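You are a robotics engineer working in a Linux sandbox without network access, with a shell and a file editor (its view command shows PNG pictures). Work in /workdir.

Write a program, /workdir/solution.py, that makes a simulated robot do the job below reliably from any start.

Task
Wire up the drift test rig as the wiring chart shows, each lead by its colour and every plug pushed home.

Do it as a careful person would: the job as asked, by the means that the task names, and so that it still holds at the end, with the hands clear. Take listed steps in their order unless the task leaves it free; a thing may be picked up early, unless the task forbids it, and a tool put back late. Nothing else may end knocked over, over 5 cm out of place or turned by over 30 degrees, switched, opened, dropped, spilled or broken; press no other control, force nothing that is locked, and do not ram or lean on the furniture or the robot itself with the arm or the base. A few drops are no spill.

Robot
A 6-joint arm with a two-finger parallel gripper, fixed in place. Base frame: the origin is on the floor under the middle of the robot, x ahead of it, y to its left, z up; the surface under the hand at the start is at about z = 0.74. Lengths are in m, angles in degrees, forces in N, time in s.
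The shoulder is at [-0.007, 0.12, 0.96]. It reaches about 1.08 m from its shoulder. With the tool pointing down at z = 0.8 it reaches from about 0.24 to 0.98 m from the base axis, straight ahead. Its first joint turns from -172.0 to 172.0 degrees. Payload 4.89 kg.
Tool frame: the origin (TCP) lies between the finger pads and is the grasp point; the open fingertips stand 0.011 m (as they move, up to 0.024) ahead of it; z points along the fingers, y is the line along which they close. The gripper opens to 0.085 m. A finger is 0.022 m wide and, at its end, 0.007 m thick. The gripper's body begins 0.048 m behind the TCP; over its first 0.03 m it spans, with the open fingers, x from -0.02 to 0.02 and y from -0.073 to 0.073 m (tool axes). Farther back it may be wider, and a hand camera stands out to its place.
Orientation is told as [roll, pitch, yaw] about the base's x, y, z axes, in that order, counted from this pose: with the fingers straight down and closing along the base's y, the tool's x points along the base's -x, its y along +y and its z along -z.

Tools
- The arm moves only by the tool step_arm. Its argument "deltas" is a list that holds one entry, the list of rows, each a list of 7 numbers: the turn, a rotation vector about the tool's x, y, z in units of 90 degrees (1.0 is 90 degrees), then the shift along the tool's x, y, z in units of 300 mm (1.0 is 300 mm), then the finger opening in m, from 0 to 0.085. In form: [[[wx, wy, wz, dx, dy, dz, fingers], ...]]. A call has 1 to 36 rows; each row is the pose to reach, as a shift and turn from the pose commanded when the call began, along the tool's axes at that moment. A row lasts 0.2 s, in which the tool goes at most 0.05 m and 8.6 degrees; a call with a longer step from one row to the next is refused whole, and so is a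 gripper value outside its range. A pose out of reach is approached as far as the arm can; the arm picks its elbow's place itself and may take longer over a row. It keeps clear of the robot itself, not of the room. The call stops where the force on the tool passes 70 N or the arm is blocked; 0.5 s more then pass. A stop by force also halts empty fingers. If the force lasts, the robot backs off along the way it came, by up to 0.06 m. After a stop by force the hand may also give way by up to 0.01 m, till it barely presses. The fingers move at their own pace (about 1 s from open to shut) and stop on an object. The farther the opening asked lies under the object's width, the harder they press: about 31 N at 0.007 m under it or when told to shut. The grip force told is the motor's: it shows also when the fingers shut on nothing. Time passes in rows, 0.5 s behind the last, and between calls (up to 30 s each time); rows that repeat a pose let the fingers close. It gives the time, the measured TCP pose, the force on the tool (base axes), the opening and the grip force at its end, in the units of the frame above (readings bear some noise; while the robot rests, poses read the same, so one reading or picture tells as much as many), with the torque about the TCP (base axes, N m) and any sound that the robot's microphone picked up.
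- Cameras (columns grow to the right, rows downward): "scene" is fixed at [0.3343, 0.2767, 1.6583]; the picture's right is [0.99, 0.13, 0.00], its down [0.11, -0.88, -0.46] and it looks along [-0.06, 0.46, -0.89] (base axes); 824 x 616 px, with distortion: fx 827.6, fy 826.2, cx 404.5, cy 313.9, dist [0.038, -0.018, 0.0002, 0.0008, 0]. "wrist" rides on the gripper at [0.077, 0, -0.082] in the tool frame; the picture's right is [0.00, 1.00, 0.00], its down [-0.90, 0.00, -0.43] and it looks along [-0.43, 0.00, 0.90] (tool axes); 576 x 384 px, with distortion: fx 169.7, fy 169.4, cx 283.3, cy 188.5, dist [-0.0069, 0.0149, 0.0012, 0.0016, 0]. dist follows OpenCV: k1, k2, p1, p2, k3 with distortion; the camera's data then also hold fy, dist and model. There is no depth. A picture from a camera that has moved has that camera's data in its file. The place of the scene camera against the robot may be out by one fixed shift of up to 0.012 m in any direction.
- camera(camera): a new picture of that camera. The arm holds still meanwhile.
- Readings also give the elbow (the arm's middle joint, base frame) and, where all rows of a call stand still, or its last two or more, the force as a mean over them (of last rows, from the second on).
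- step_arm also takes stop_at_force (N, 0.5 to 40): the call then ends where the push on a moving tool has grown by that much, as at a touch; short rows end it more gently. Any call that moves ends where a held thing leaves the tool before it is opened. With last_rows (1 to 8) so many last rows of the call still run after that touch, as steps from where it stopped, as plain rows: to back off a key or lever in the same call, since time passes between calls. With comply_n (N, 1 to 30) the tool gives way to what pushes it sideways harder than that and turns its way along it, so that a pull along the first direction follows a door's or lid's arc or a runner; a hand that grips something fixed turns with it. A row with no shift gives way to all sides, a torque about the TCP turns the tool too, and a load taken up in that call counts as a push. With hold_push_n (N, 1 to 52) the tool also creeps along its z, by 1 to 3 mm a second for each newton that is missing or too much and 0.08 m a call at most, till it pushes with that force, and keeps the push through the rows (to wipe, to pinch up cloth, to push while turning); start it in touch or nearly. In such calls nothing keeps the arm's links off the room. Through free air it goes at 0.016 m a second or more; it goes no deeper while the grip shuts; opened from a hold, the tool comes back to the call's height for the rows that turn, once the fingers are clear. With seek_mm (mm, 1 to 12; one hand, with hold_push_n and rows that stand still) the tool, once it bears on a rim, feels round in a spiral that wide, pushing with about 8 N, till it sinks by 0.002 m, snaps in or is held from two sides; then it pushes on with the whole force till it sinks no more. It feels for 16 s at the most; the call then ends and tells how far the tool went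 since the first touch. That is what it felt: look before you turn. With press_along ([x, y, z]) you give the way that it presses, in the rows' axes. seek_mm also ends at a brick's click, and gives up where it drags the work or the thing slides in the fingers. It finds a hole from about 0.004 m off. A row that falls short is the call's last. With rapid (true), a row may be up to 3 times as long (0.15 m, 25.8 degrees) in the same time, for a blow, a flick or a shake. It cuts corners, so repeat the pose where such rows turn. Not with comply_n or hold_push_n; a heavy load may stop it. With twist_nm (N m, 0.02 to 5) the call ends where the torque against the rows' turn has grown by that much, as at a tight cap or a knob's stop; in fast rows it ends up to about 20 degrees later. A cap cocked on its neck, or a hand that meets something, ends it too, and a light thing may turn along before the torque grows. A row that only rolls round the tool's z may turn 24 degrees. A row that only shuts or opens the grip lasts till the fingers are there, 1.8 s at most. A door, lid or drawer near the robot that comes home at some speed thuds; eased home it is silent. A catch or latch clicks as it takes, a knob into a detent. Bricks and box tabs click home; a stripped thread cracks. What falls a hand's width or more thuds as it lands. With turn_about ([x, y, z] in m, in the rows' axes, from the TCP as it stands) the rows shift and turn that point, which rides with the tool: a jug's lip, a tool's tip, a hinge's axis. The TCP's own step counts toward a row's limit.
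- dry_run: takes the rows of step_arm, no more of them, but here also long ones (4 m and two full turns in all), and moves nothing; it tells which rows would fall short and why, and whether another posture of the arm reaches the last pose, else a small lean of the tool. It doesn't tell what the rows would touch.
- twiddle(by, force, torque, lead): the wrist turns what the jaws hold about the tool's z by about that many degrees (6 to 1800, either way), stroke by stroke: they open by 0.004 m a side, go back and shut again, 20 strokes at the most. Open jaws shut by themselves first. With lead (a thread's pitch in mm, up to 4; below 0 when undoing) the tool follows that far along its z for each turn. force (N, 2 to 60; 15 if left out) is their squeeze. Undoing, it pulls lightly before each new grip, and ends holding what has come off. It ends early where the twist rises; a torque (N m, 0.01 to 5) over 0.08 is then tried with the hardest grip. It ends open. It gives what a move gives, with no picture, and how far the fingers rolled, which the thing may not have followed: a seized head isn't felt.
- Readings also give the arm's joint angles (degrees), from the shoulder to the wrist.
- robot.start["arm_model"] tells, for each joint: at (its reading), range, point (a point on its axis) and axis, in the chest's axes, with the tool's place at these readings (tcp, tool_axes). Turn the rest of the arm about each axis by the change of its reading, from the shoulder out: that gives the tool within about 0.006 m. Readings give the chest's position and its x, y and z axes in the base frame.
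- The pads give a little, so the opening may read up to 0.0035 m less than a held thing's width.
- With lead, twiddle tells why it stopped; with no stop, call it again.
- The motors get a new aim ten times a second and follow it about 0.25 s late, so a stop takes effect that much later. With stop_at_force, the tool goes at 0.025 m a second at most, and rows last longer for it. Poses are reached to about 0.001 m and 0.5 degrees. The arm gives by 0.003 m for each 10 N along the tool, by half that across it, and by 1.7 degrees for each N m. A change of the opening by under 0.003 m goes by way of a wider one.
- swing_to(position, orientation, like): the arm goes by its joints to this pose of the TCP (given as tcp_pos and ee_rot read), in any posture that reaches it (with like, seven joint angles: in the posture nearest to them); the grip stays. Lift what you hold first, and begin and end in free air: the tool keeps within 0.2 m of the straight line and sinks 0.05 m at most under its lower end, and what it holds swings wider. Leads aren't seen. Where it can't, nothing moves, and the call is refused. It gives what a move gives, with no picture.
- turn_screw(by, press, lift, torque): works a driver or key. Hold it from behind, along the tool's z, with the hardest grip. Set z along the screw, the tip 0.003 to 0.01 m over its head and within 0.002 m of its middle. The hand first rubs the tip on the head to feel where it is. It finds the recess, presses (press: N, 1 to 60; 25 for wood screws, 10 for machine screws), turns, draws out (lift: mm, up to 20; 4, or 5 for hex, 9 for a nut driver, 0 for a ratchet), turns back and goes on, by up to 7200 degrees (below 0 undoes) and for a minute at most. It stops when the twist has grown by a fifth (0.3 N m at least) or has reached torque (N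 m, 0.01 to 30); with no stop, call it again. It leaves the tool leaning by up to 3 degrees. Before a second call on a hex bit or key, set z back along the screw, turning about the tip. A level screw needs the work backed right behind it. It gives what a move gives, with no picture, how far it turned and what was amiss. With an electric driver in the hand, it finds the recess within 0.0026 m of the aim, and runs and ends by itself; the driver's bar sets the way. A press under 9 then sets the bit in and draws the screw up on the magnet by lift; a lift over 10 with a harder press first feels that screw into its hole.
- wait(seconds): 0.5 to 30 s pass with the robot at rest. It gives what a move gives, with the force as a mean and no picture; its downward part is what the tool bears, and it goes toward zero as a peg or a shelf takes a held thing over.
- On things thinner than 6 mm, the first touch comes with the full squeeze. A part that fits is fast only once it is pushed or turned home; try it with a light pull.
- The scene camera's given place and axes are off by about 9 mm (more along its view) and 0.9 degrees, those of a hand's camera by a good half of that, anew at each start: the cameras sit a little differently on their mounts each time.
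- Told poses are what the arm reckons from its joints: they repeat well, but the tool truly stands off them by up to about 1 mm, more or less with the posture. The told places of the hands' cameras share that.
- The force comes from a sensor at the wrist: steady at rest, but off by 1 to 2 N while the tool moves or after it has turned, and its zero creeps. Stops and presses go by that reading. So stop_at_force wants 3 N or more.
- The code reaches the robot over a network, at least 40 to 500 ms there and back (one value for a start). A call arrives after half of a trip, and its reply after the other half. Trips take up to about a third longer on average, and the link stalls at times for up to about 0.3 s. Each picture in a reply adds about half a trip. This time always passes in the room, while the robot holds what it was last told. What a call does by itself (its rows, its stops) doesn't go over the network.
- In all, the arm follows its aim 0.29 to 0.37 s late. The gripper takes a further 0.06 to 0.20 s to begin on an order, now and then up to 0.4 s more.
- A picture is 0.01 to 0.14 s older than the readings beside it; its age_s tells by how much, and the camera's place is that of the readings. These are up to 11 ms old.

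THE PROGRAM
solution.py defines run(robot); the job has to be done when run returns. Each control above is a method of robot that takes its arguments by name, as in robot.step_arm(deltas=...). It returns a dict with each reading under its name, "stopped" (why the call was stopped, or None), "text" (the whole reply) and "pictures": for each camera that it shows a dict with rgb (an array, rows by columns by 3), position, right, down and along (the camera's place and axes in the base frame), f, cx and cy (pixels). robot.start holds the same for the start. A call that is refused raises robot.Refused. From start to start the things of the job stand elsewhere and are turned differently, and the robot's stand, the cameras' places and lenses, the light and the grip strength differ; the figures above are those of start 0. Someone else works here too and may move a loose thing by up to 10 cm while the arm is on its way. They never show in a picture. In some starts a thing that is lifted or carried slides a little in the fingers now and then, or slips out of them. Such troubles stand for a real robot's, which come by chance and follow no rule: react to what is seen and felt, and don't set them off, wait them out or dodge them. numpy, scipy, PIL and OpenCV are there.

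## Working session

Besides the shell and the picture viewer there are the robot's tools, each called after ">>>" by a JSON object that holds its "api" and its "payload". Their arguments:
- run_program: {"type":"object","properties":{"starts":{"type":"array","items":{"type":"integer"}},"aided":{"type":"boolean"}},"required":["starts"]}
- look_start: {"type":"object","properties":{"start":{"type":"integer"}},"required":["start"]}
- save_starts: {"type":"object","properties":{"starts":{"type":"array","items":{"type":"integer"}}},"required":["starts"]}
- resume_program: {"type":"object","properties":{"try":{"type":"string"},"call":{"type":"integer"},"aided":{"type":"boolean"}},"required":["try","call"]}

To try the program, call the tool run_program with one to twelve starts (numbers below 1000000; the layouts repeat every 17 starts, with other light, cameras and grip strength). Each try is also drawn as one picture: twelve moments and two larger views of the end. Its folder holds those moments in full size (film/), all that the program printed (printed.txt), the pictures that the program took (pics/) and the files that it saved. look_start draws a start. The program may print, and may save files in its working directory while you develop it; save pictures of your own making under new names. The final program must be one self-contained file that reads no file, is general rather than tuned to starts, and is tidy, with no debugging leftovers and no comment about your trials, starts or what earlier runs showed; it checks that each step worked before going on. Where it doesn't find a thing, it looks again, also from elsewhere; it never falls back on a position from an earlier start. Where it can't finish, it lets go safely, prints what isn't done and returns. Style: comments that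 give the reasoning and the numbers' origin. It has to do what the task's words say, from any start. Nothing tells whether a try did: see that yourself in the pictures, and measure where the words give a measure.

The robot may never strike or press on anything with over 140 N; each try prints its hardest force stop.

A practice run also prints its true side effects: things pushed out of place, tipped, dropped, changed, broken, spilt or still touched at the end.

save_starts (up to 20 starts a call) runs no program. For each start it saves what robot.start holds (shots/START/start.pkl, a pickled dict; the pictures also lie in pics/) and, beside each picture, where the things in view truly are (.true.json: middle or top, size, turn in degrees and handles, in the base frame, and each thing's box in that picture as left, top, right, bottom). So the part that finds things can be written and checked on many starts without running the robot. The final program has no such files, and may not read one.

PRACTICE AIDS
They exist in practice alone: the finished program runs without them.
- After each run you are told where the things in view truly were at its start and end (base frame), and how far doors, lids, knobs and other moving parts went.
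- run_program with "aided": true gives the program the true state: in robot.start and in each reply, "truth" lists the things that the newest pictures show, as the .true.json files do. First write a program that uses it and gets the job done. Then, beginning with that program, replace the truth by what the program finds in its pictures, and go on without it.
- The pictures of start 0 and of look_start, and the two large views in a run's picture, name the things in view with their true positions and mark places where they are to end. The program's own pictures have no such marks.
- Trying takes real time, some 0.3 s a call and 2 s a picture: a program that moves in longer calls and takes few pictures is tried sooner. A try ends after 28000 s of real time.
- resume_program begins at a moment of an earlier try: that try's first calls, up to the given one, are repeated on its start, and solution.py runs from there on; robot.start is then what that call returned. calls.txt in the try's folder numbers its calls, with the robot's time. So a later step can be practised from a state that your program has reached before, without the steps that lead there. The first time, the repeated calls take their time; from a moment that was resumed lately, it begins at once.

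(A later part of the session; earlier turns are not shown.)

```bash
cd /workdir && cat dev/build.sh dev/sum.sh dev/near.sh dev/faults.py dev/hook.py dev/mont.py; ls runs | tail -30; dev/sum.sh '014*'
```

```text
#!/bin/bash
# build.sh -> dev build (logs out.txt, log.pkl, cal.pkl); build.sh final -> clean file
cd /workdir
if [ "$1" = final ]; then cat src/*.py | grep -v '^ *DEBUG(' > solution.py; else cat src/*.py $1 dev/hook.py > solution.py; fi
python3 -m py_compile solution.py && wc -l solution.py
#!/bin/bash
# short account of runs
for d in /workdir/runs/$1; do echo "== $(basename $d)"; grep -v '^   \.\|^  > \(plugs\|grips\|press\|seating\|buried\|held\|ranked\|colour\|cal\|gap . 0.00[012]\)\|^chart' $d/out.txt | grep -v "{'heard': 'snap'}\|! .*press<find_hole" | sed -E "s/the (.*) plug is home in /OK \1 /; s/  > hover .*tilt / hov/; s/  > hover .*/ hov/; s/  > caught.*/ hovC/; s/  > gap (.) (......).*/gap\1=\2/; s/(stick|trigger) jig //; s/power supply/PS/; s/logger/L/; s/^   ! (#[0-9]+) t=[0-9.]+ (step<)?([a-z_]+<[a-z_]+)[^ ]* .* F (\[[^]]*\]) w ([0-9.]+) .* q7 [-0-9.]+ (stopped in row [0-9]+: )?/  ! \1 \3 F\4 w\5 /; s/the force on the tool changed by.*aske/guard/" | cut -c1-${2:-140} | awk '/^(OK| hov|gap)/{printf "%s; ",$0; n=1; next}{if(n)print ""; n=0; print}'; done
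#!/bin/bash
# near.sh RUN pattern before : condensed log lines before a pattern
grep -v '^   \..*\(travel\|unload\|is_caught\|fingers\)' /workdir/runs/$1/out.txt | grep -v "pic .*look_from" | grep -B${3:-8} "$2" | sed -E 's/step<//; s/<plug_in<work//; s/wrist sight<//; s/ f\[[^]]*\]//g; s/np.float64//g; s/  +/ /g' | cut -c1-${4:-170}

# dev only: injected slips and slides
_rng=[None]; _left=[3]
_carry=Job.carry
def _faulty_carry(self,socket):
    if _rng[0] is None: _rng[0]=np.random.default_rng(int(abs(self.mount[0])*1e9))
    r=_rng[0]; u=r.random(); a=self.arm; begun=self.is_begun(self.held.colour)
    if _left[0] and u<(0.2 if begun else 0.45):
        _left[0]-=1; budget=[int(r.integers(2,14 if begun else 42))]; step=a.step
        def bad(deltas,**o):
            if len(deltas)<budget[0]: budget[0]-=len(deltas); return step(deltas,**o)
            k=max(budget[0],1); rows=deltas[:k]+[d[:6]+[0.03] for d in (deltas[k:k+2] or deltas[-1:])]
            step(rows[:36],**o); step([[0.0]*6+[0.03]]); print('INJECT slip',self.held.colour,'begun' if begun else 'first',(self.tip()*1000).round()); step([[0.0]*6+[0.0]]); a.reading['stopped']='left'
        a.step=bad
        try: _carry(self,socket)
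        finally: del a.step
    elif _left[0] and u>0.85:
        _left[0]-=1; ang=r.uniform(6,25)*r.choice([-1,1]); d=r.normal(0,0.002,3)*(1,0,1); c=np.array([-0.003,0,0.018])
        if self.held.slant+ang>56: ang=-ang
        self.held=self.held._replace(tip=c+turn(Y,ang)@(self.held.tip-c)+d,slant=self.held.slant+ang); print('INJECT slide',self.held.colour,round(ang),d)
        _carry(self,socket)
    else: _carry(self,socket)
Job.carry=_faulty_carry

import pickle as _pk, builtins as _bi, time as _tm, sys as _sys
_out=open('out.txt','w')
def print(*a): _bi.print(*a,file=_out,flush=True)
np.set_printoptions(precision=4,suppress=True,linewidth=200)
class _Proxy:
    def __init__(s,r): s._r=r; s.log=[]; s.n=0; s.last=r.start; s.pics=0
    def __getattr__(s,k):
        f=getattr(s._r,k)
        if k in('start','Refused'): return f
        def g(**kw):
            o=f(**kw); s.n+=1
            fr=_sys._getframe(1); names=[]
            while fr and fr.f_code.co_name!='run' and len(names)<6: names.append(fr.f_code.co_name); fr=fr.f_back
            tag='<'.join(n for n in names if n not in('go','shift','<listcomp>','picture','view'))
            if k=='camera':
                c=kw['camera']; s.log.append(dict(tag=tag[:30],cam=c,pic=o['pictures'][c],n=s.n,truth=o.get('truth'),o={a:b for a,b in s.last.items() if a not in('pictures','truth')}))
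                print(f'   . #{s.n} pic {len(s.log)-1} {c} {tag}')
            else:
                s.last=o
                odd={a:b for a,b in o.items() if a not in ['stopped','text','time_s','tcp_pos','ee_rot','contact_force','wrist_torque','gripper_width','finger_force','joint angles','elbow',"joints allow a turn about the tool's z of",'chest position','chest axes','truth','pictures','mean force'] and not a.startswith('stopped')}
                print(f"   {'!' if odd or o['stopped'] else '.'} #{s.n} t={o['time_s']} {tag}",o['tcp_pos'],o['ee_rot'],'F',o['contact_force'],'w',o['gripper_width'],o['finger_force'],'q7',o['joint angles'][6],(o['stopped'] or '')[:70],odd or '')
            return o
        return g
_run=run
def run(robot):
    p=_Proxy(robot); t=_tm.time()
    try: _run(p)
    finally:
        print('real',round(_tm.time()-t),'cpu',round(_tm.process_time())); _pk.dump(p.log,open('log.pkl','wb'))
_job=[None]
def _fmt(x):
    if isinstance(x,list): return '['+'; '.join(map(_fmt,x))+']'
    if isinstance(x,Plug): return f"{x.colour} {x.score:.2f} {(x.middle*1000).round(1)} d{x.axes[:,2].round(2)} f{x.axes[:,0].round(2)}"
    if isinstance(x,Grip): return f"cost {x.cost:.1f} slant {x.slant} op {x.opening} att {attitude_angles(x.axes).round(0)}"
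    return str(x)
def DEBUG(*a):
    if isinstance(a[0],Job):
        _job[0]=a[0]; _pk.dump((a[1],a[2],a[0].mount,a[0].white),open('cal.pkl','wb')); print('  > cal',*a[1:],a[0].mount); return
    if callable(a[0]): a[0](*a[1:]); return
    j=_job[0]; extra=''
    if a[0] in('held','hover','press') and j.arm.reading.get('truth') and j.held:
        T=[((t['centre']-j.arm.origin)@j.arm.frame,t['tilt']) for t in j.arm.reading['truth'] if t['name']==j.held.colour+' plug']
        s=np.radians(j.held.slant); c=j.arm.place+j.arm.axes@(j.held.tip-np.array([np.sin(s),0,np.cos(s)])*(PIN[j.held.colour]+0.033)/2)
        if T: t=min(T,key=lambda t:np.linalg.norm(t[0]-c)); extra=f"true-belief {((t[0]-c)*1000).round(1)} tilt {t[1]}"
    print('  >',*map(_fmt,a),extra)
import sys,pickle,cv2,numpy as np
def mont(ims,cols,w=None):
    if w: ims=[cv2.resize(i,(w,int(i.shape[0]*w/i.shape[1])),interpolation=cv2.INTER_AREA if w<i.shape[1] else cv2.INTER_CUBIC) for i in ims]
    H=max(i.shape[0] for i in ims);W=max(i.shape[1] for i in ims)
    rows=(len(ims)+cols-1)//cols
    o=np.zeros((rows*H,cols*W,3),np.uint8)
    for k,i in enumerate(ims): o[k//cols*H:k//cols*H+i.shape[0],k%cols*W:k%cols*W+i.shape[1]]=i
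    return o
if __name__=='__main__':
    L=pickle.load(open(sys.argv[1]+'/log.pkl','rb'))
    idx=eval(sys.argv[2]) if len(sys.argv)>2 and sys.argv[2] else range(len(L))
    cols=int(sys.argv[3]) if len(sys.argv)>3 else 3
    w=int(sys.argv[4]) if len(sys.argv)>4 else 576
    ims=[]
    for k in idx:
        im=L[k]['pic']['rgb'][...,::-1].copy(); cv2.putText(im,f"{k} {L[k]['tag']}",(5,18),0,0.6,(255,0,255),2); ims.append(im)
    cv2.imwrite('/workdir/v/a.png',mont(ims,cols,w))
009_start2
010_start0
010_start1
010_start11
010_start14
010_start5
010_start6
011_start17
011_start19
011_start20
011_start24
011_start25
011_start26
011_start29
011_start32
012_start17
013_start34
013_start35
013_start37
013_start41
013_start44
013_start47
014_start51
014_start53
014_start55
014_start56
014_start60
014_start62
014_start65
014_start67
== 014_start51
 hov1; OK yellow L 2; 
INJECT slip yellow begun [-26. -36.  59.]
trying again: the yellow plug has left the fingers
 hov3; OK yellow Y;  hov1; OK black PS 5 V; 
INJECT slip black begun [ -40. -195.   59.]
trying again: the black plug has left the fingers
INJECT slip black begun [ -40. -240.   58.]
trying again: the black plug has left the fingers
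 hov0; OK black L 5 V;  hov1; OK blue OUT;  hov2; OK blue L 3;  hov1; OK red L 1;  hov3; OK red X; 
done: all eight plugs are home, as the chart shows
real 618 cpu 52
== 014_start53
 hov1; OK red L 1;  hov1; OK red X;  hov1; OK blue L 3;  hov1; OK blue OUT; 
  ! #153 bad<move F[0.0, -0.1, 1.1] w0.03  {'heard': 'thud'}
INJECT slip yellow first [-104. -180.  169.]
trying again: the yellow plug has left the fingers
  ! #176 bad<move F[0.0, -0.6, -0.1] w0.03  {'heard': 'thud'}
INJECT slip black first [ -73. -169.  188.]
trying again: the black plug has left the fingers
INJECT slip yellow first [ -66. -121.   79.]
trying again: the yellow plug has left the fingers
 hov1; OK black PS 5 V; 
trying again: from near by, no black plug can be gripped where one was seen
trying again: from near by, no black plug can be gripped where one was seen
trying again: from near by, no black plug can be gripped where one was seen
trying again: from near by, no black plug can be gripped where one was seen
 hov4;  hov7;  hov1; OK black L 5 V; 
  ! #352 pick<plug_in F[0.0, -0.7, 0.3] w0.0181 guard 
trying again: the fingers met something beside the yellow plug
trying again: from near by, no yellow plug can be gripped where one was seen
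  ! #397 pick<plug_in F[0.0, -0.6, 0.8] w0.0185 guard 
trying again: the fingers met something beside the yellow plug
  ! #422 pick<plug_in F[-0.4, -0.1, 0.6] w0.0185 guard 
trying again: the fingers met something beside the yellow plug
  ! #447 pick<plug_in F[0.0, -0.2, 1.3] w0.0181 guard 
trying again: the fingers met something beside the yellow plug
 hov3;  hov2; OK yellow L 2; 
  ! #533 pick<plug_in F[3.3, -4.5, 3.6] w0.0273 guard 
trying again: the fingers met something beside the yellow plug
  ! #572 pick<plug_in F[0.9, -4.8, 5.8] w0.0212 guard 
trying again: the fingers met something beside the yellow plug
no loose plug can be seen and gripped from any side
not done: no plug is home in Y
real 1055 cpu 138
== 014_start55
 hov1; OK red L 1; 
INJECT slide red -18 [-0.0015  0.     -0.0022]
 hov16;  hov23;  hov20;  hov34;  hovC; 
trying again: the red plug does not snap into X
INJECT slip red begun [-26.  -0.  59.]
trying again: the red plug has left the fingers
 hov2; OK red X; 
  ! #164 bad<move F[1.1, 0.5, -2.4] w0.0301  {'heard': 'thud'}
INJECT slip blue first [-109. -120.  162.]
trying again: the blue plug has left the fingers
 hov15;  hov20;  hov12;  hov25;  hovC; 
trying again: the blue plug does not snap into L 3
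  ! #217 put_down<free_hand F[1.0, 0.0, 1.7] w0.0122 the force on the tool changed by as much as was ask 
 hov1; OK yellow Y;  hov2; OK yellow L 2;  hov1; OK black L 5 V;  hov1; OK black PS 5 V;  hov2; OK blue L 3;  hov2; OK blue OUT; 
done: all eight plugs are home, as the chart shows
real 844 cpu 60
== 014_start56
 hov3; OK yellow L 2; 
INJECT slide yellow -9 [-0.0003  0.      0.0012]
 hov9;  hov13;  hov4;  hov17;  hov1; OK yellow Y;  hov8;  hov12;  hov3;  hov16;  hov1; OK red X; 
INJECT slide red -18 [ 0.0019 -0.     -0.0016]
 hov16;  hov21;  hov15;  hov29;  hov14;  hov24;  hov26;  hov24;  hov25; 
trying again: the red plug does not find the hole of L 1
INJECT slide blue -21 [ 0.0029 -0.     -0.0006]
 hov21;  hov26;  hov20;  hov32;  hov18;  hov28;  hov28;  hov25;  hov25; 
trying again: the blue plug does not find the hole of OUT
 hov2; OK red L 1;  hov1; OK black L 5 V;  hov2; OK black PS 5 V;  hov4;  hov8;  hov1; OK blue OUT;  hov1; OK blue L 3; 
done: all eight plugs are home, as the chart shows
real 927 cpu 49
== 014_start60
 hov1; OK red L 1;  hov1; OK red X; 
INJECT slip yellow first [-65. -36.  80.]
trying again: the yellow plug has left the fingers
  ! #117 bad<move F[-2.0, -2.6, 0.3] w0.0296  {'heard': 'thud'}
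INJECT slip blue first [ -90. -251.  165.]
trying again: the blue plug has left the fingers
 hov3; OK black PS 5 V;  hov3; OK black L 5 V; 
  ! #201 bad<move F[1.4, 2.2, 0.9] w0.0296  {'heard': 'thud'}
INJECT slip blue first [-109. -194.  165.]
trying again: the blue plug has left the fingers
 hov3; OK blue OUT;  hov3;  hov7;  hov2; OK blue L 3; 
  ! #291 pick<plug_in F[-0.2, -0.2, 1.1] w0.0185 guard 
trying again: the fingers met something beside the yellow plug
  ! #310 pick<plug_in F[-0.4, 0.4, 1.2] w0.0178 guard 
trying again: the fingers met something beside the yellow plug
  ! #329 pick<plug_in F[0.3, 0.2, 1.4] w0.0178 guard 
trying again: the fingers met something beside the yellow plug
  ! #348 pick<plug_in F[0.1, 0.6, 0.3] w0.0185 guard 
trying again: the fingers met something beside the yellow plug
trying again: from near by, no yellow plug can be gripped where one was seen
no loose plug can be seen and gripped from any side
not done: no plug is home in Y, L 2
real 870 cpu 98
== 014_start62
  ! #31 bad<move F[-0.2, 0.3, 0.4] w0.0 the held thing left the tool; the commanded pose is 
INJECT slip yellow first [ -71. -272.  183.]
trying again: the yellow plug has left the fingers
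 hov1; OK blue OUT;  hov1; OK blue L 3;  hov1; OK red X; 
  ! #146 move<carry F[-0.6, 0.1, -0.5] w0.0 the held thing left the tool; the commanded pose is  
trying again: the red plug has left the fingers
 hov4; OK red L 1; 
INJECT slip yellow first [-65. -36.  79.]
trying again: the yellow plug has left the fingers
  ! #204 move<travel F[-2.0, -0.1, 1.9] w0.0852  {'heard': 'thud'}
  ! #220 pick<plug_in F[0.1, 0.4, 0.4] w0.0244 guard 
trying again: the fingers met something beside the black plug
INJECT slide black -7 [ 0.0022 -0.     -0.002 ]
 hov11; OK black PS 5 V;  hov1; OK black L 5 V;  hov0; OK yellow L 2;  hov3; OK yellow Y; 
done: all eight plugs are home, as the chart shows
real 664 cpu 64
== 014_start65
 hov4; OK blue OUT;  hov1; OK blue L 3;  hov1; OK red L 1;  hov2; OK red X; 
  ! #154 bad<move F[0.8, 1.3, -0.1] w0.0301  {'heard': 'thud'}
INJECT slip yellow first [ -70. -272.  189.]
trying again: the yellow plug has left the fingers
INJECT slide yellow 16 [-0.0028  0.      0.0006]
 hov15;  hov11;  hov18;  hov8;  hovC; OK yellow L 2; 
INJECT slip yellow begun [  0. -37.  58.]
trying again: the yellow plug has left the fingers
 hov1; OK yellow Y;  hov2; OK black L 5 V;  hov1; OK black PS 5 V; 
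done: all eight plugs are home, as the chart shows
real 684 cpu 39
== 014_start67
 hov5; OK yellow L 2;  hov2; OK yellow Y; 
INJECT slip blue first [-62.  11. 109.]
trying again: the blue plug has left the fingers
INJECT slip red first [-27.  -0.  65.]
trying again: the red plug has left the fingers
  ! #130 move<travel F[7.5, -3.6, 3.3] w0.0853  {'heard': 'thud'}
 hov5;  hov9;  hov1; OK blue OUT;  hov1; OK blue L 3; 
  ! #218 bad<move F[0.2, 2.5, 0.1] w0.0299  {'heard': 'thud'}
INJECT slip black first [ -96. -193.  170.]
trying again: the black plug has left the fingers
trying again: the fingers shut to 0.0168 m, not on a plug's flats
trying again: the fingers shut to 0.0165 m, not on a plug's flats
 hov1; OK black L 5 V;  hov2; OK black PS 5 V;  hov1; OK red L 1;  hov3; OK red X; 
done: all eight plugs are home, as the chart shows
real 840 cpu 82
```

```bash
cd /workdir && dev/near.sh 014_start60 "met something" 9 230 | tail -48; cat dev/common.py
```

```text
 > grips [cost 22.5 slant 55 op 0.018 att [-88. 30. 9.]; None] 
 > ranked [('yellow', 23.6)] 
 . #284 pic 76 look_closely<work
 . #286 pic 77 look_closely<work
 . #288 pic 78 look_closely<work
 > plugs [yellow 0.56 [-42.7 -89.1 9. ] d[ 0.16 0.92 -0.36]; yellow 0.55 [-55.7 -90.1 6.1] d[-0.03 1. 0.04]] 
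 > grips [cost 28.3 slant 48 op 0.018 att [-83. 26. 16.]] 
 . #290 t=608.9 move<pick [0.3699, 0.6782, 0.7932] [27.3, 13.7, -30.3] F [1.2, -3.4, -2.0] w 0.0185 0.1 q7 87.1 
 ! #291 t=611.2 pick [0.3712, 0.686, 0.7807] [27.0, 14.1, -30.3] F [-0.2, -0.2, 1.1] w 0.0185 0.0 q7 87.4 stopped in row 7: the force on the tool changed by as much as was aske 
trying again: the fingers met something beside the yellow plug
--
 > grips [cost 32.0 slant 55 op 0.018 att [-90. 29. 13.]; cost 35.7 slant 75 op 0.018 att [-83. 15. 10.]] 
 > ranked [('yellow', 36.2); ('yellow', 46.6)] 
 . #303 pic 83 look_closely<work
 . #305 pic 84 look_closely<work
 . #307 pic 85 look_closely<work
 > plugs [yellow 0.56 [-41. -88.8 8.1] d[ 0.2 0.9 -0.38]; yellow 0.56 [-56.2 -89.6 6.9] d[-0.09 0.99 0.1 ]] 
 > grips [cost 37.0 slant 48 op 0.018 att [-89. 30. 16.]] 
 . #309 t=647.2 move<pick [0.3668, 0.6774, 0.792] [30.7, 13.8, -36.2] F [0.4, -0.8, 0.0] w 0.0178 0.1 q7 94.6 
 ! #310 t=649.4 pick [0.3679, 0.6854, 0.7809] [30.8, 13.9, -36.2] F [-0.4, 0.4, 1.2] w 0.0178 0.1 q7 95.0 stopped in row 6: the force on the tool changed by as much as was aske 
trying again: the fingers met something beside the yellow plug
--
 > grips [None; cost 37.5 slant 55 op 0.018 att [-96. 28. 17.]] 
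 > ranked [('yellow', 45.2)] 
 . #322 pic 90 look_closely<work
 . #324 pic 91 look_closely<work
 . #326 pic 92 look_closely<work
 > plugs [yellow 0.56 [-56.3 -89.3 7.6] d[-0.11 0.99 0.11]; yellow 0.56 [-40.4 -88.8 8.1] d[ 0.21 0.9 -0.38]] 
 > grips [cost 42.1 slant 55 op 0.018 att [-89. 32. 9.]] 
 . #328 t=687.5 move<pick [0.3615, 0.6795, 0.7912] [32.2, 7.2, -39.1] F [-0.1, 0.2, -0.3] w 0.0178 0.1 q7 96.7 
 ! #329 t=689.7 pick [0.3663, 0.6874, 0.7805] [32.2, 7.2, -39.1] F [0.3, 0.2, 1.4] w 0.0178 0.2 q7 96.7 stopped in row 7: the force on the tool changed by as much as was aske 
trying again: the fingers met something beside the yellow plug
--
 > grips [cost 38.1 slant 55 op 0.018 att [-89. 31. 7.]; None] 
 > ranked [('yellow', 49.3)] 
 . #341 pic 97 look_closely<work
 . #343 pic 98 look_closely<work
 . #345 pic 99 look_closely<work
 > plugs [yellow 0.56 [-41.7 -88.8 12.6] d[ 0.15 0.95 -0.29]; yellow 0.55 [-54.5 -89.4 7. ] d[-0.07 1. 0.06]] 
 > grips [cost 41.0 slant 40 op 0.018 att [-85. 39. 28.]] 
 . #347 t=728.2 move<pick [0.3711, 0.6678, 0.7893] [42.9, 21.6, -20.9] F [-0.7, 0.9, 1.1] w 0.0185 0.1 q7 84.5 
 ! #348 t=730.5 pick [0.3712, 0.6781, 0.7791] [42.9, 21.7, -20.9] F [0.1, 0.6, 0.3] w 0.0185 0.0 q7 85.1 stopped in row 7: the force on the tool changed by as much as was aske 
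trying again: the fingers met something beside the yellow plug
import pickle,json,time,sys,glob; sys.path.insert(0,'/workdir/dev')
from mont import mont
for f in sorted(glob.glob('/workdir/src/*.py')): exec(open(f).read())
DEBUG=lambda *a:None
np.set_printoptions(precision=3,suppress=True,linewidth=200)
class _R: pass
_r=_R(); _r.start=pickle.load(open('/workdir/shots/0/start.pkl','rb'))
def fake_arm(l,o,y):
    a=Arm(_r); a.reading=l['o']; a.origin=o; a.frame=turn(Z,y); return a
def draw(s,plugs,scale=1):
    im=cv2.resize(s.rgb.astype(np.uint8)[...,::-1],None,fx=scale,fy=scale,interpolation=cv2.INTER_CUBIC)
    for p in plugs:
        C=corners([(-.006,-.006,-.011),(.006,.006,.011)]); C=np.r_[C,[[0,0,0.011],[0,0,0.011+PIN[p.colour]]]]
        uv=((s.project(p.middle+C@p.axes.T)+0.5)*scale-0.5)
        for i,j in [(i,j) for i in range(8) for j in range(i) if bin(i^j).count('1')==1]+[(8,9)]:
            cv2.line(im,tuple((uv[i]*16).astype(int)),tuple((uv[j]*16).astype(int)),(0,255,0),1,cv2.LINE_AA,4)
    return im
def crop(s,p,r=30,scale=4):
    im=cv2.copyMakeBorder(draw(s,[p],scale),*[r*scale]*4,0); c=np.clip(s.project(p.middle),0,(575,383)); x,y=(c*scale).astype(int)
    return im[y:y+2*r*scale,x:x+2*r*scale]
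def load(run_):
    run_=glob.glob(f'/workdir/runs/{run_}')[0]
    L=pickle.load(open(run_+'/log.pkl','rb')); o,y,m,*w=pickle.load(open(run_+'/cal.pkl','rb')); w=w[0] if w else np.ones(3)
    return L,(lambda k: Sight(L[k]['pic'],m,fake_arm(L[k],o,y),w)),fake_arm(L[0],o,y),w
def groups(L,word):
    out=[]
    for k,l in enumerate(L):
        if word in l['tag']:
            n=4 if 'bench' in word else 3
            if out and out[-1][-1]==k-1 and len(out[-1])<n: out[-1].append(k)
            else: out.append([k])
    return out
def truths(L,ks,a):
    T={}
    for k in ks:
        for t in L[k]['truth'] or []:
            if 'plug' in t['name']: T[t['name'][:-5],tuple(np.round(t['centre'],3))]=t
    return [(c,(np.array(t['centre'])-a.origin)@a.frame,t) for (c,_),t in T.items()]
```

```bash
cd /workdir && python3 dev/mont.py runs/014_start60 "[72,73,76,77,78,99]" 3 576
```

```text
(no output)
```

View /workdir/v/a.png

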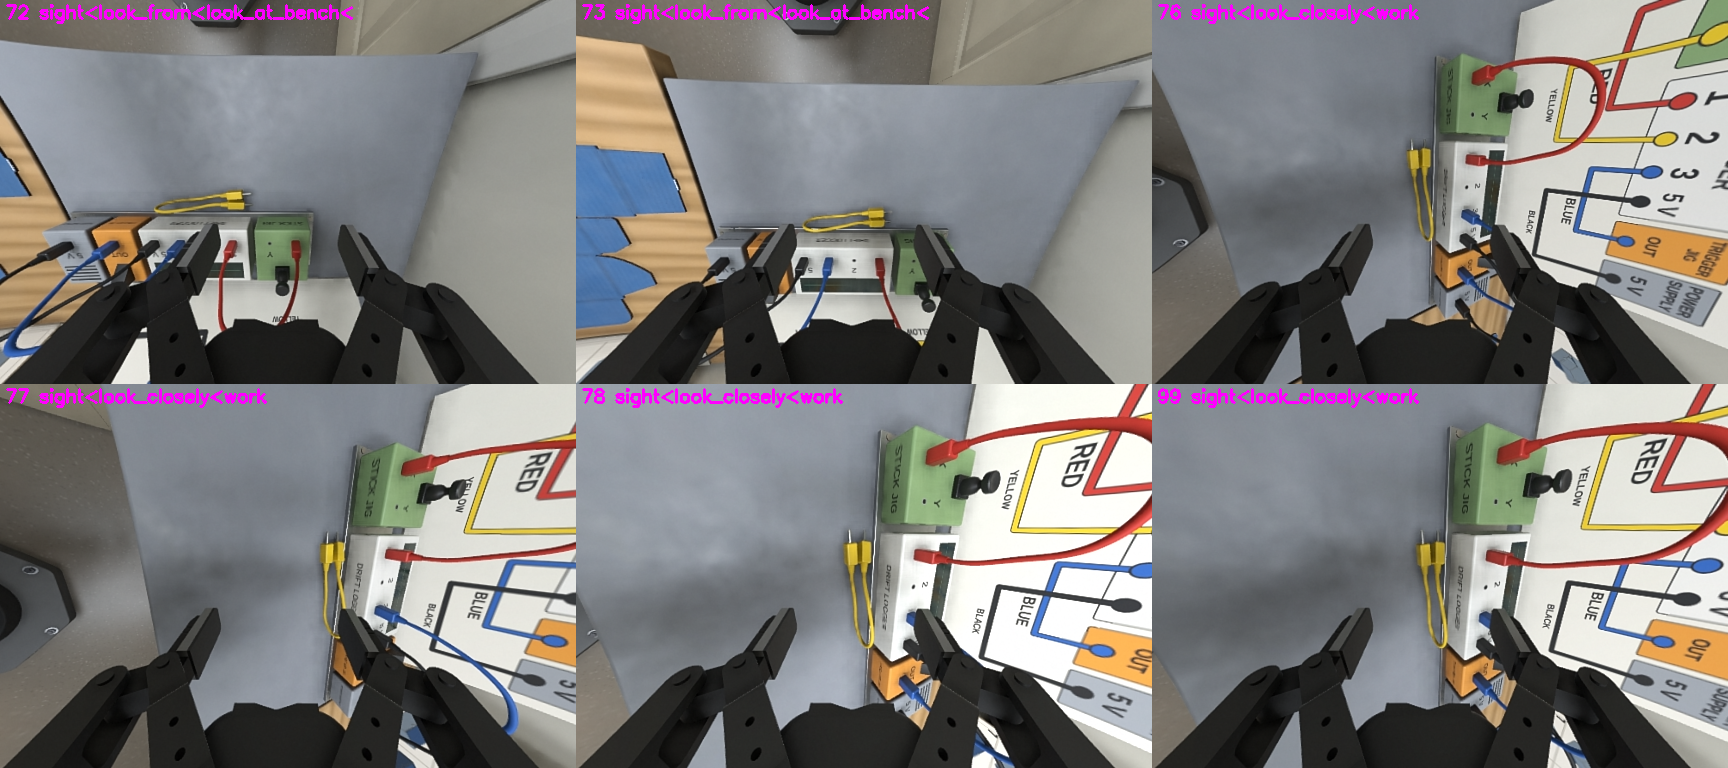

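```bash
cd /workdir && dev/build.sh && grep -c INJECT solution.py
```

```text
1354 solution.py
0
```

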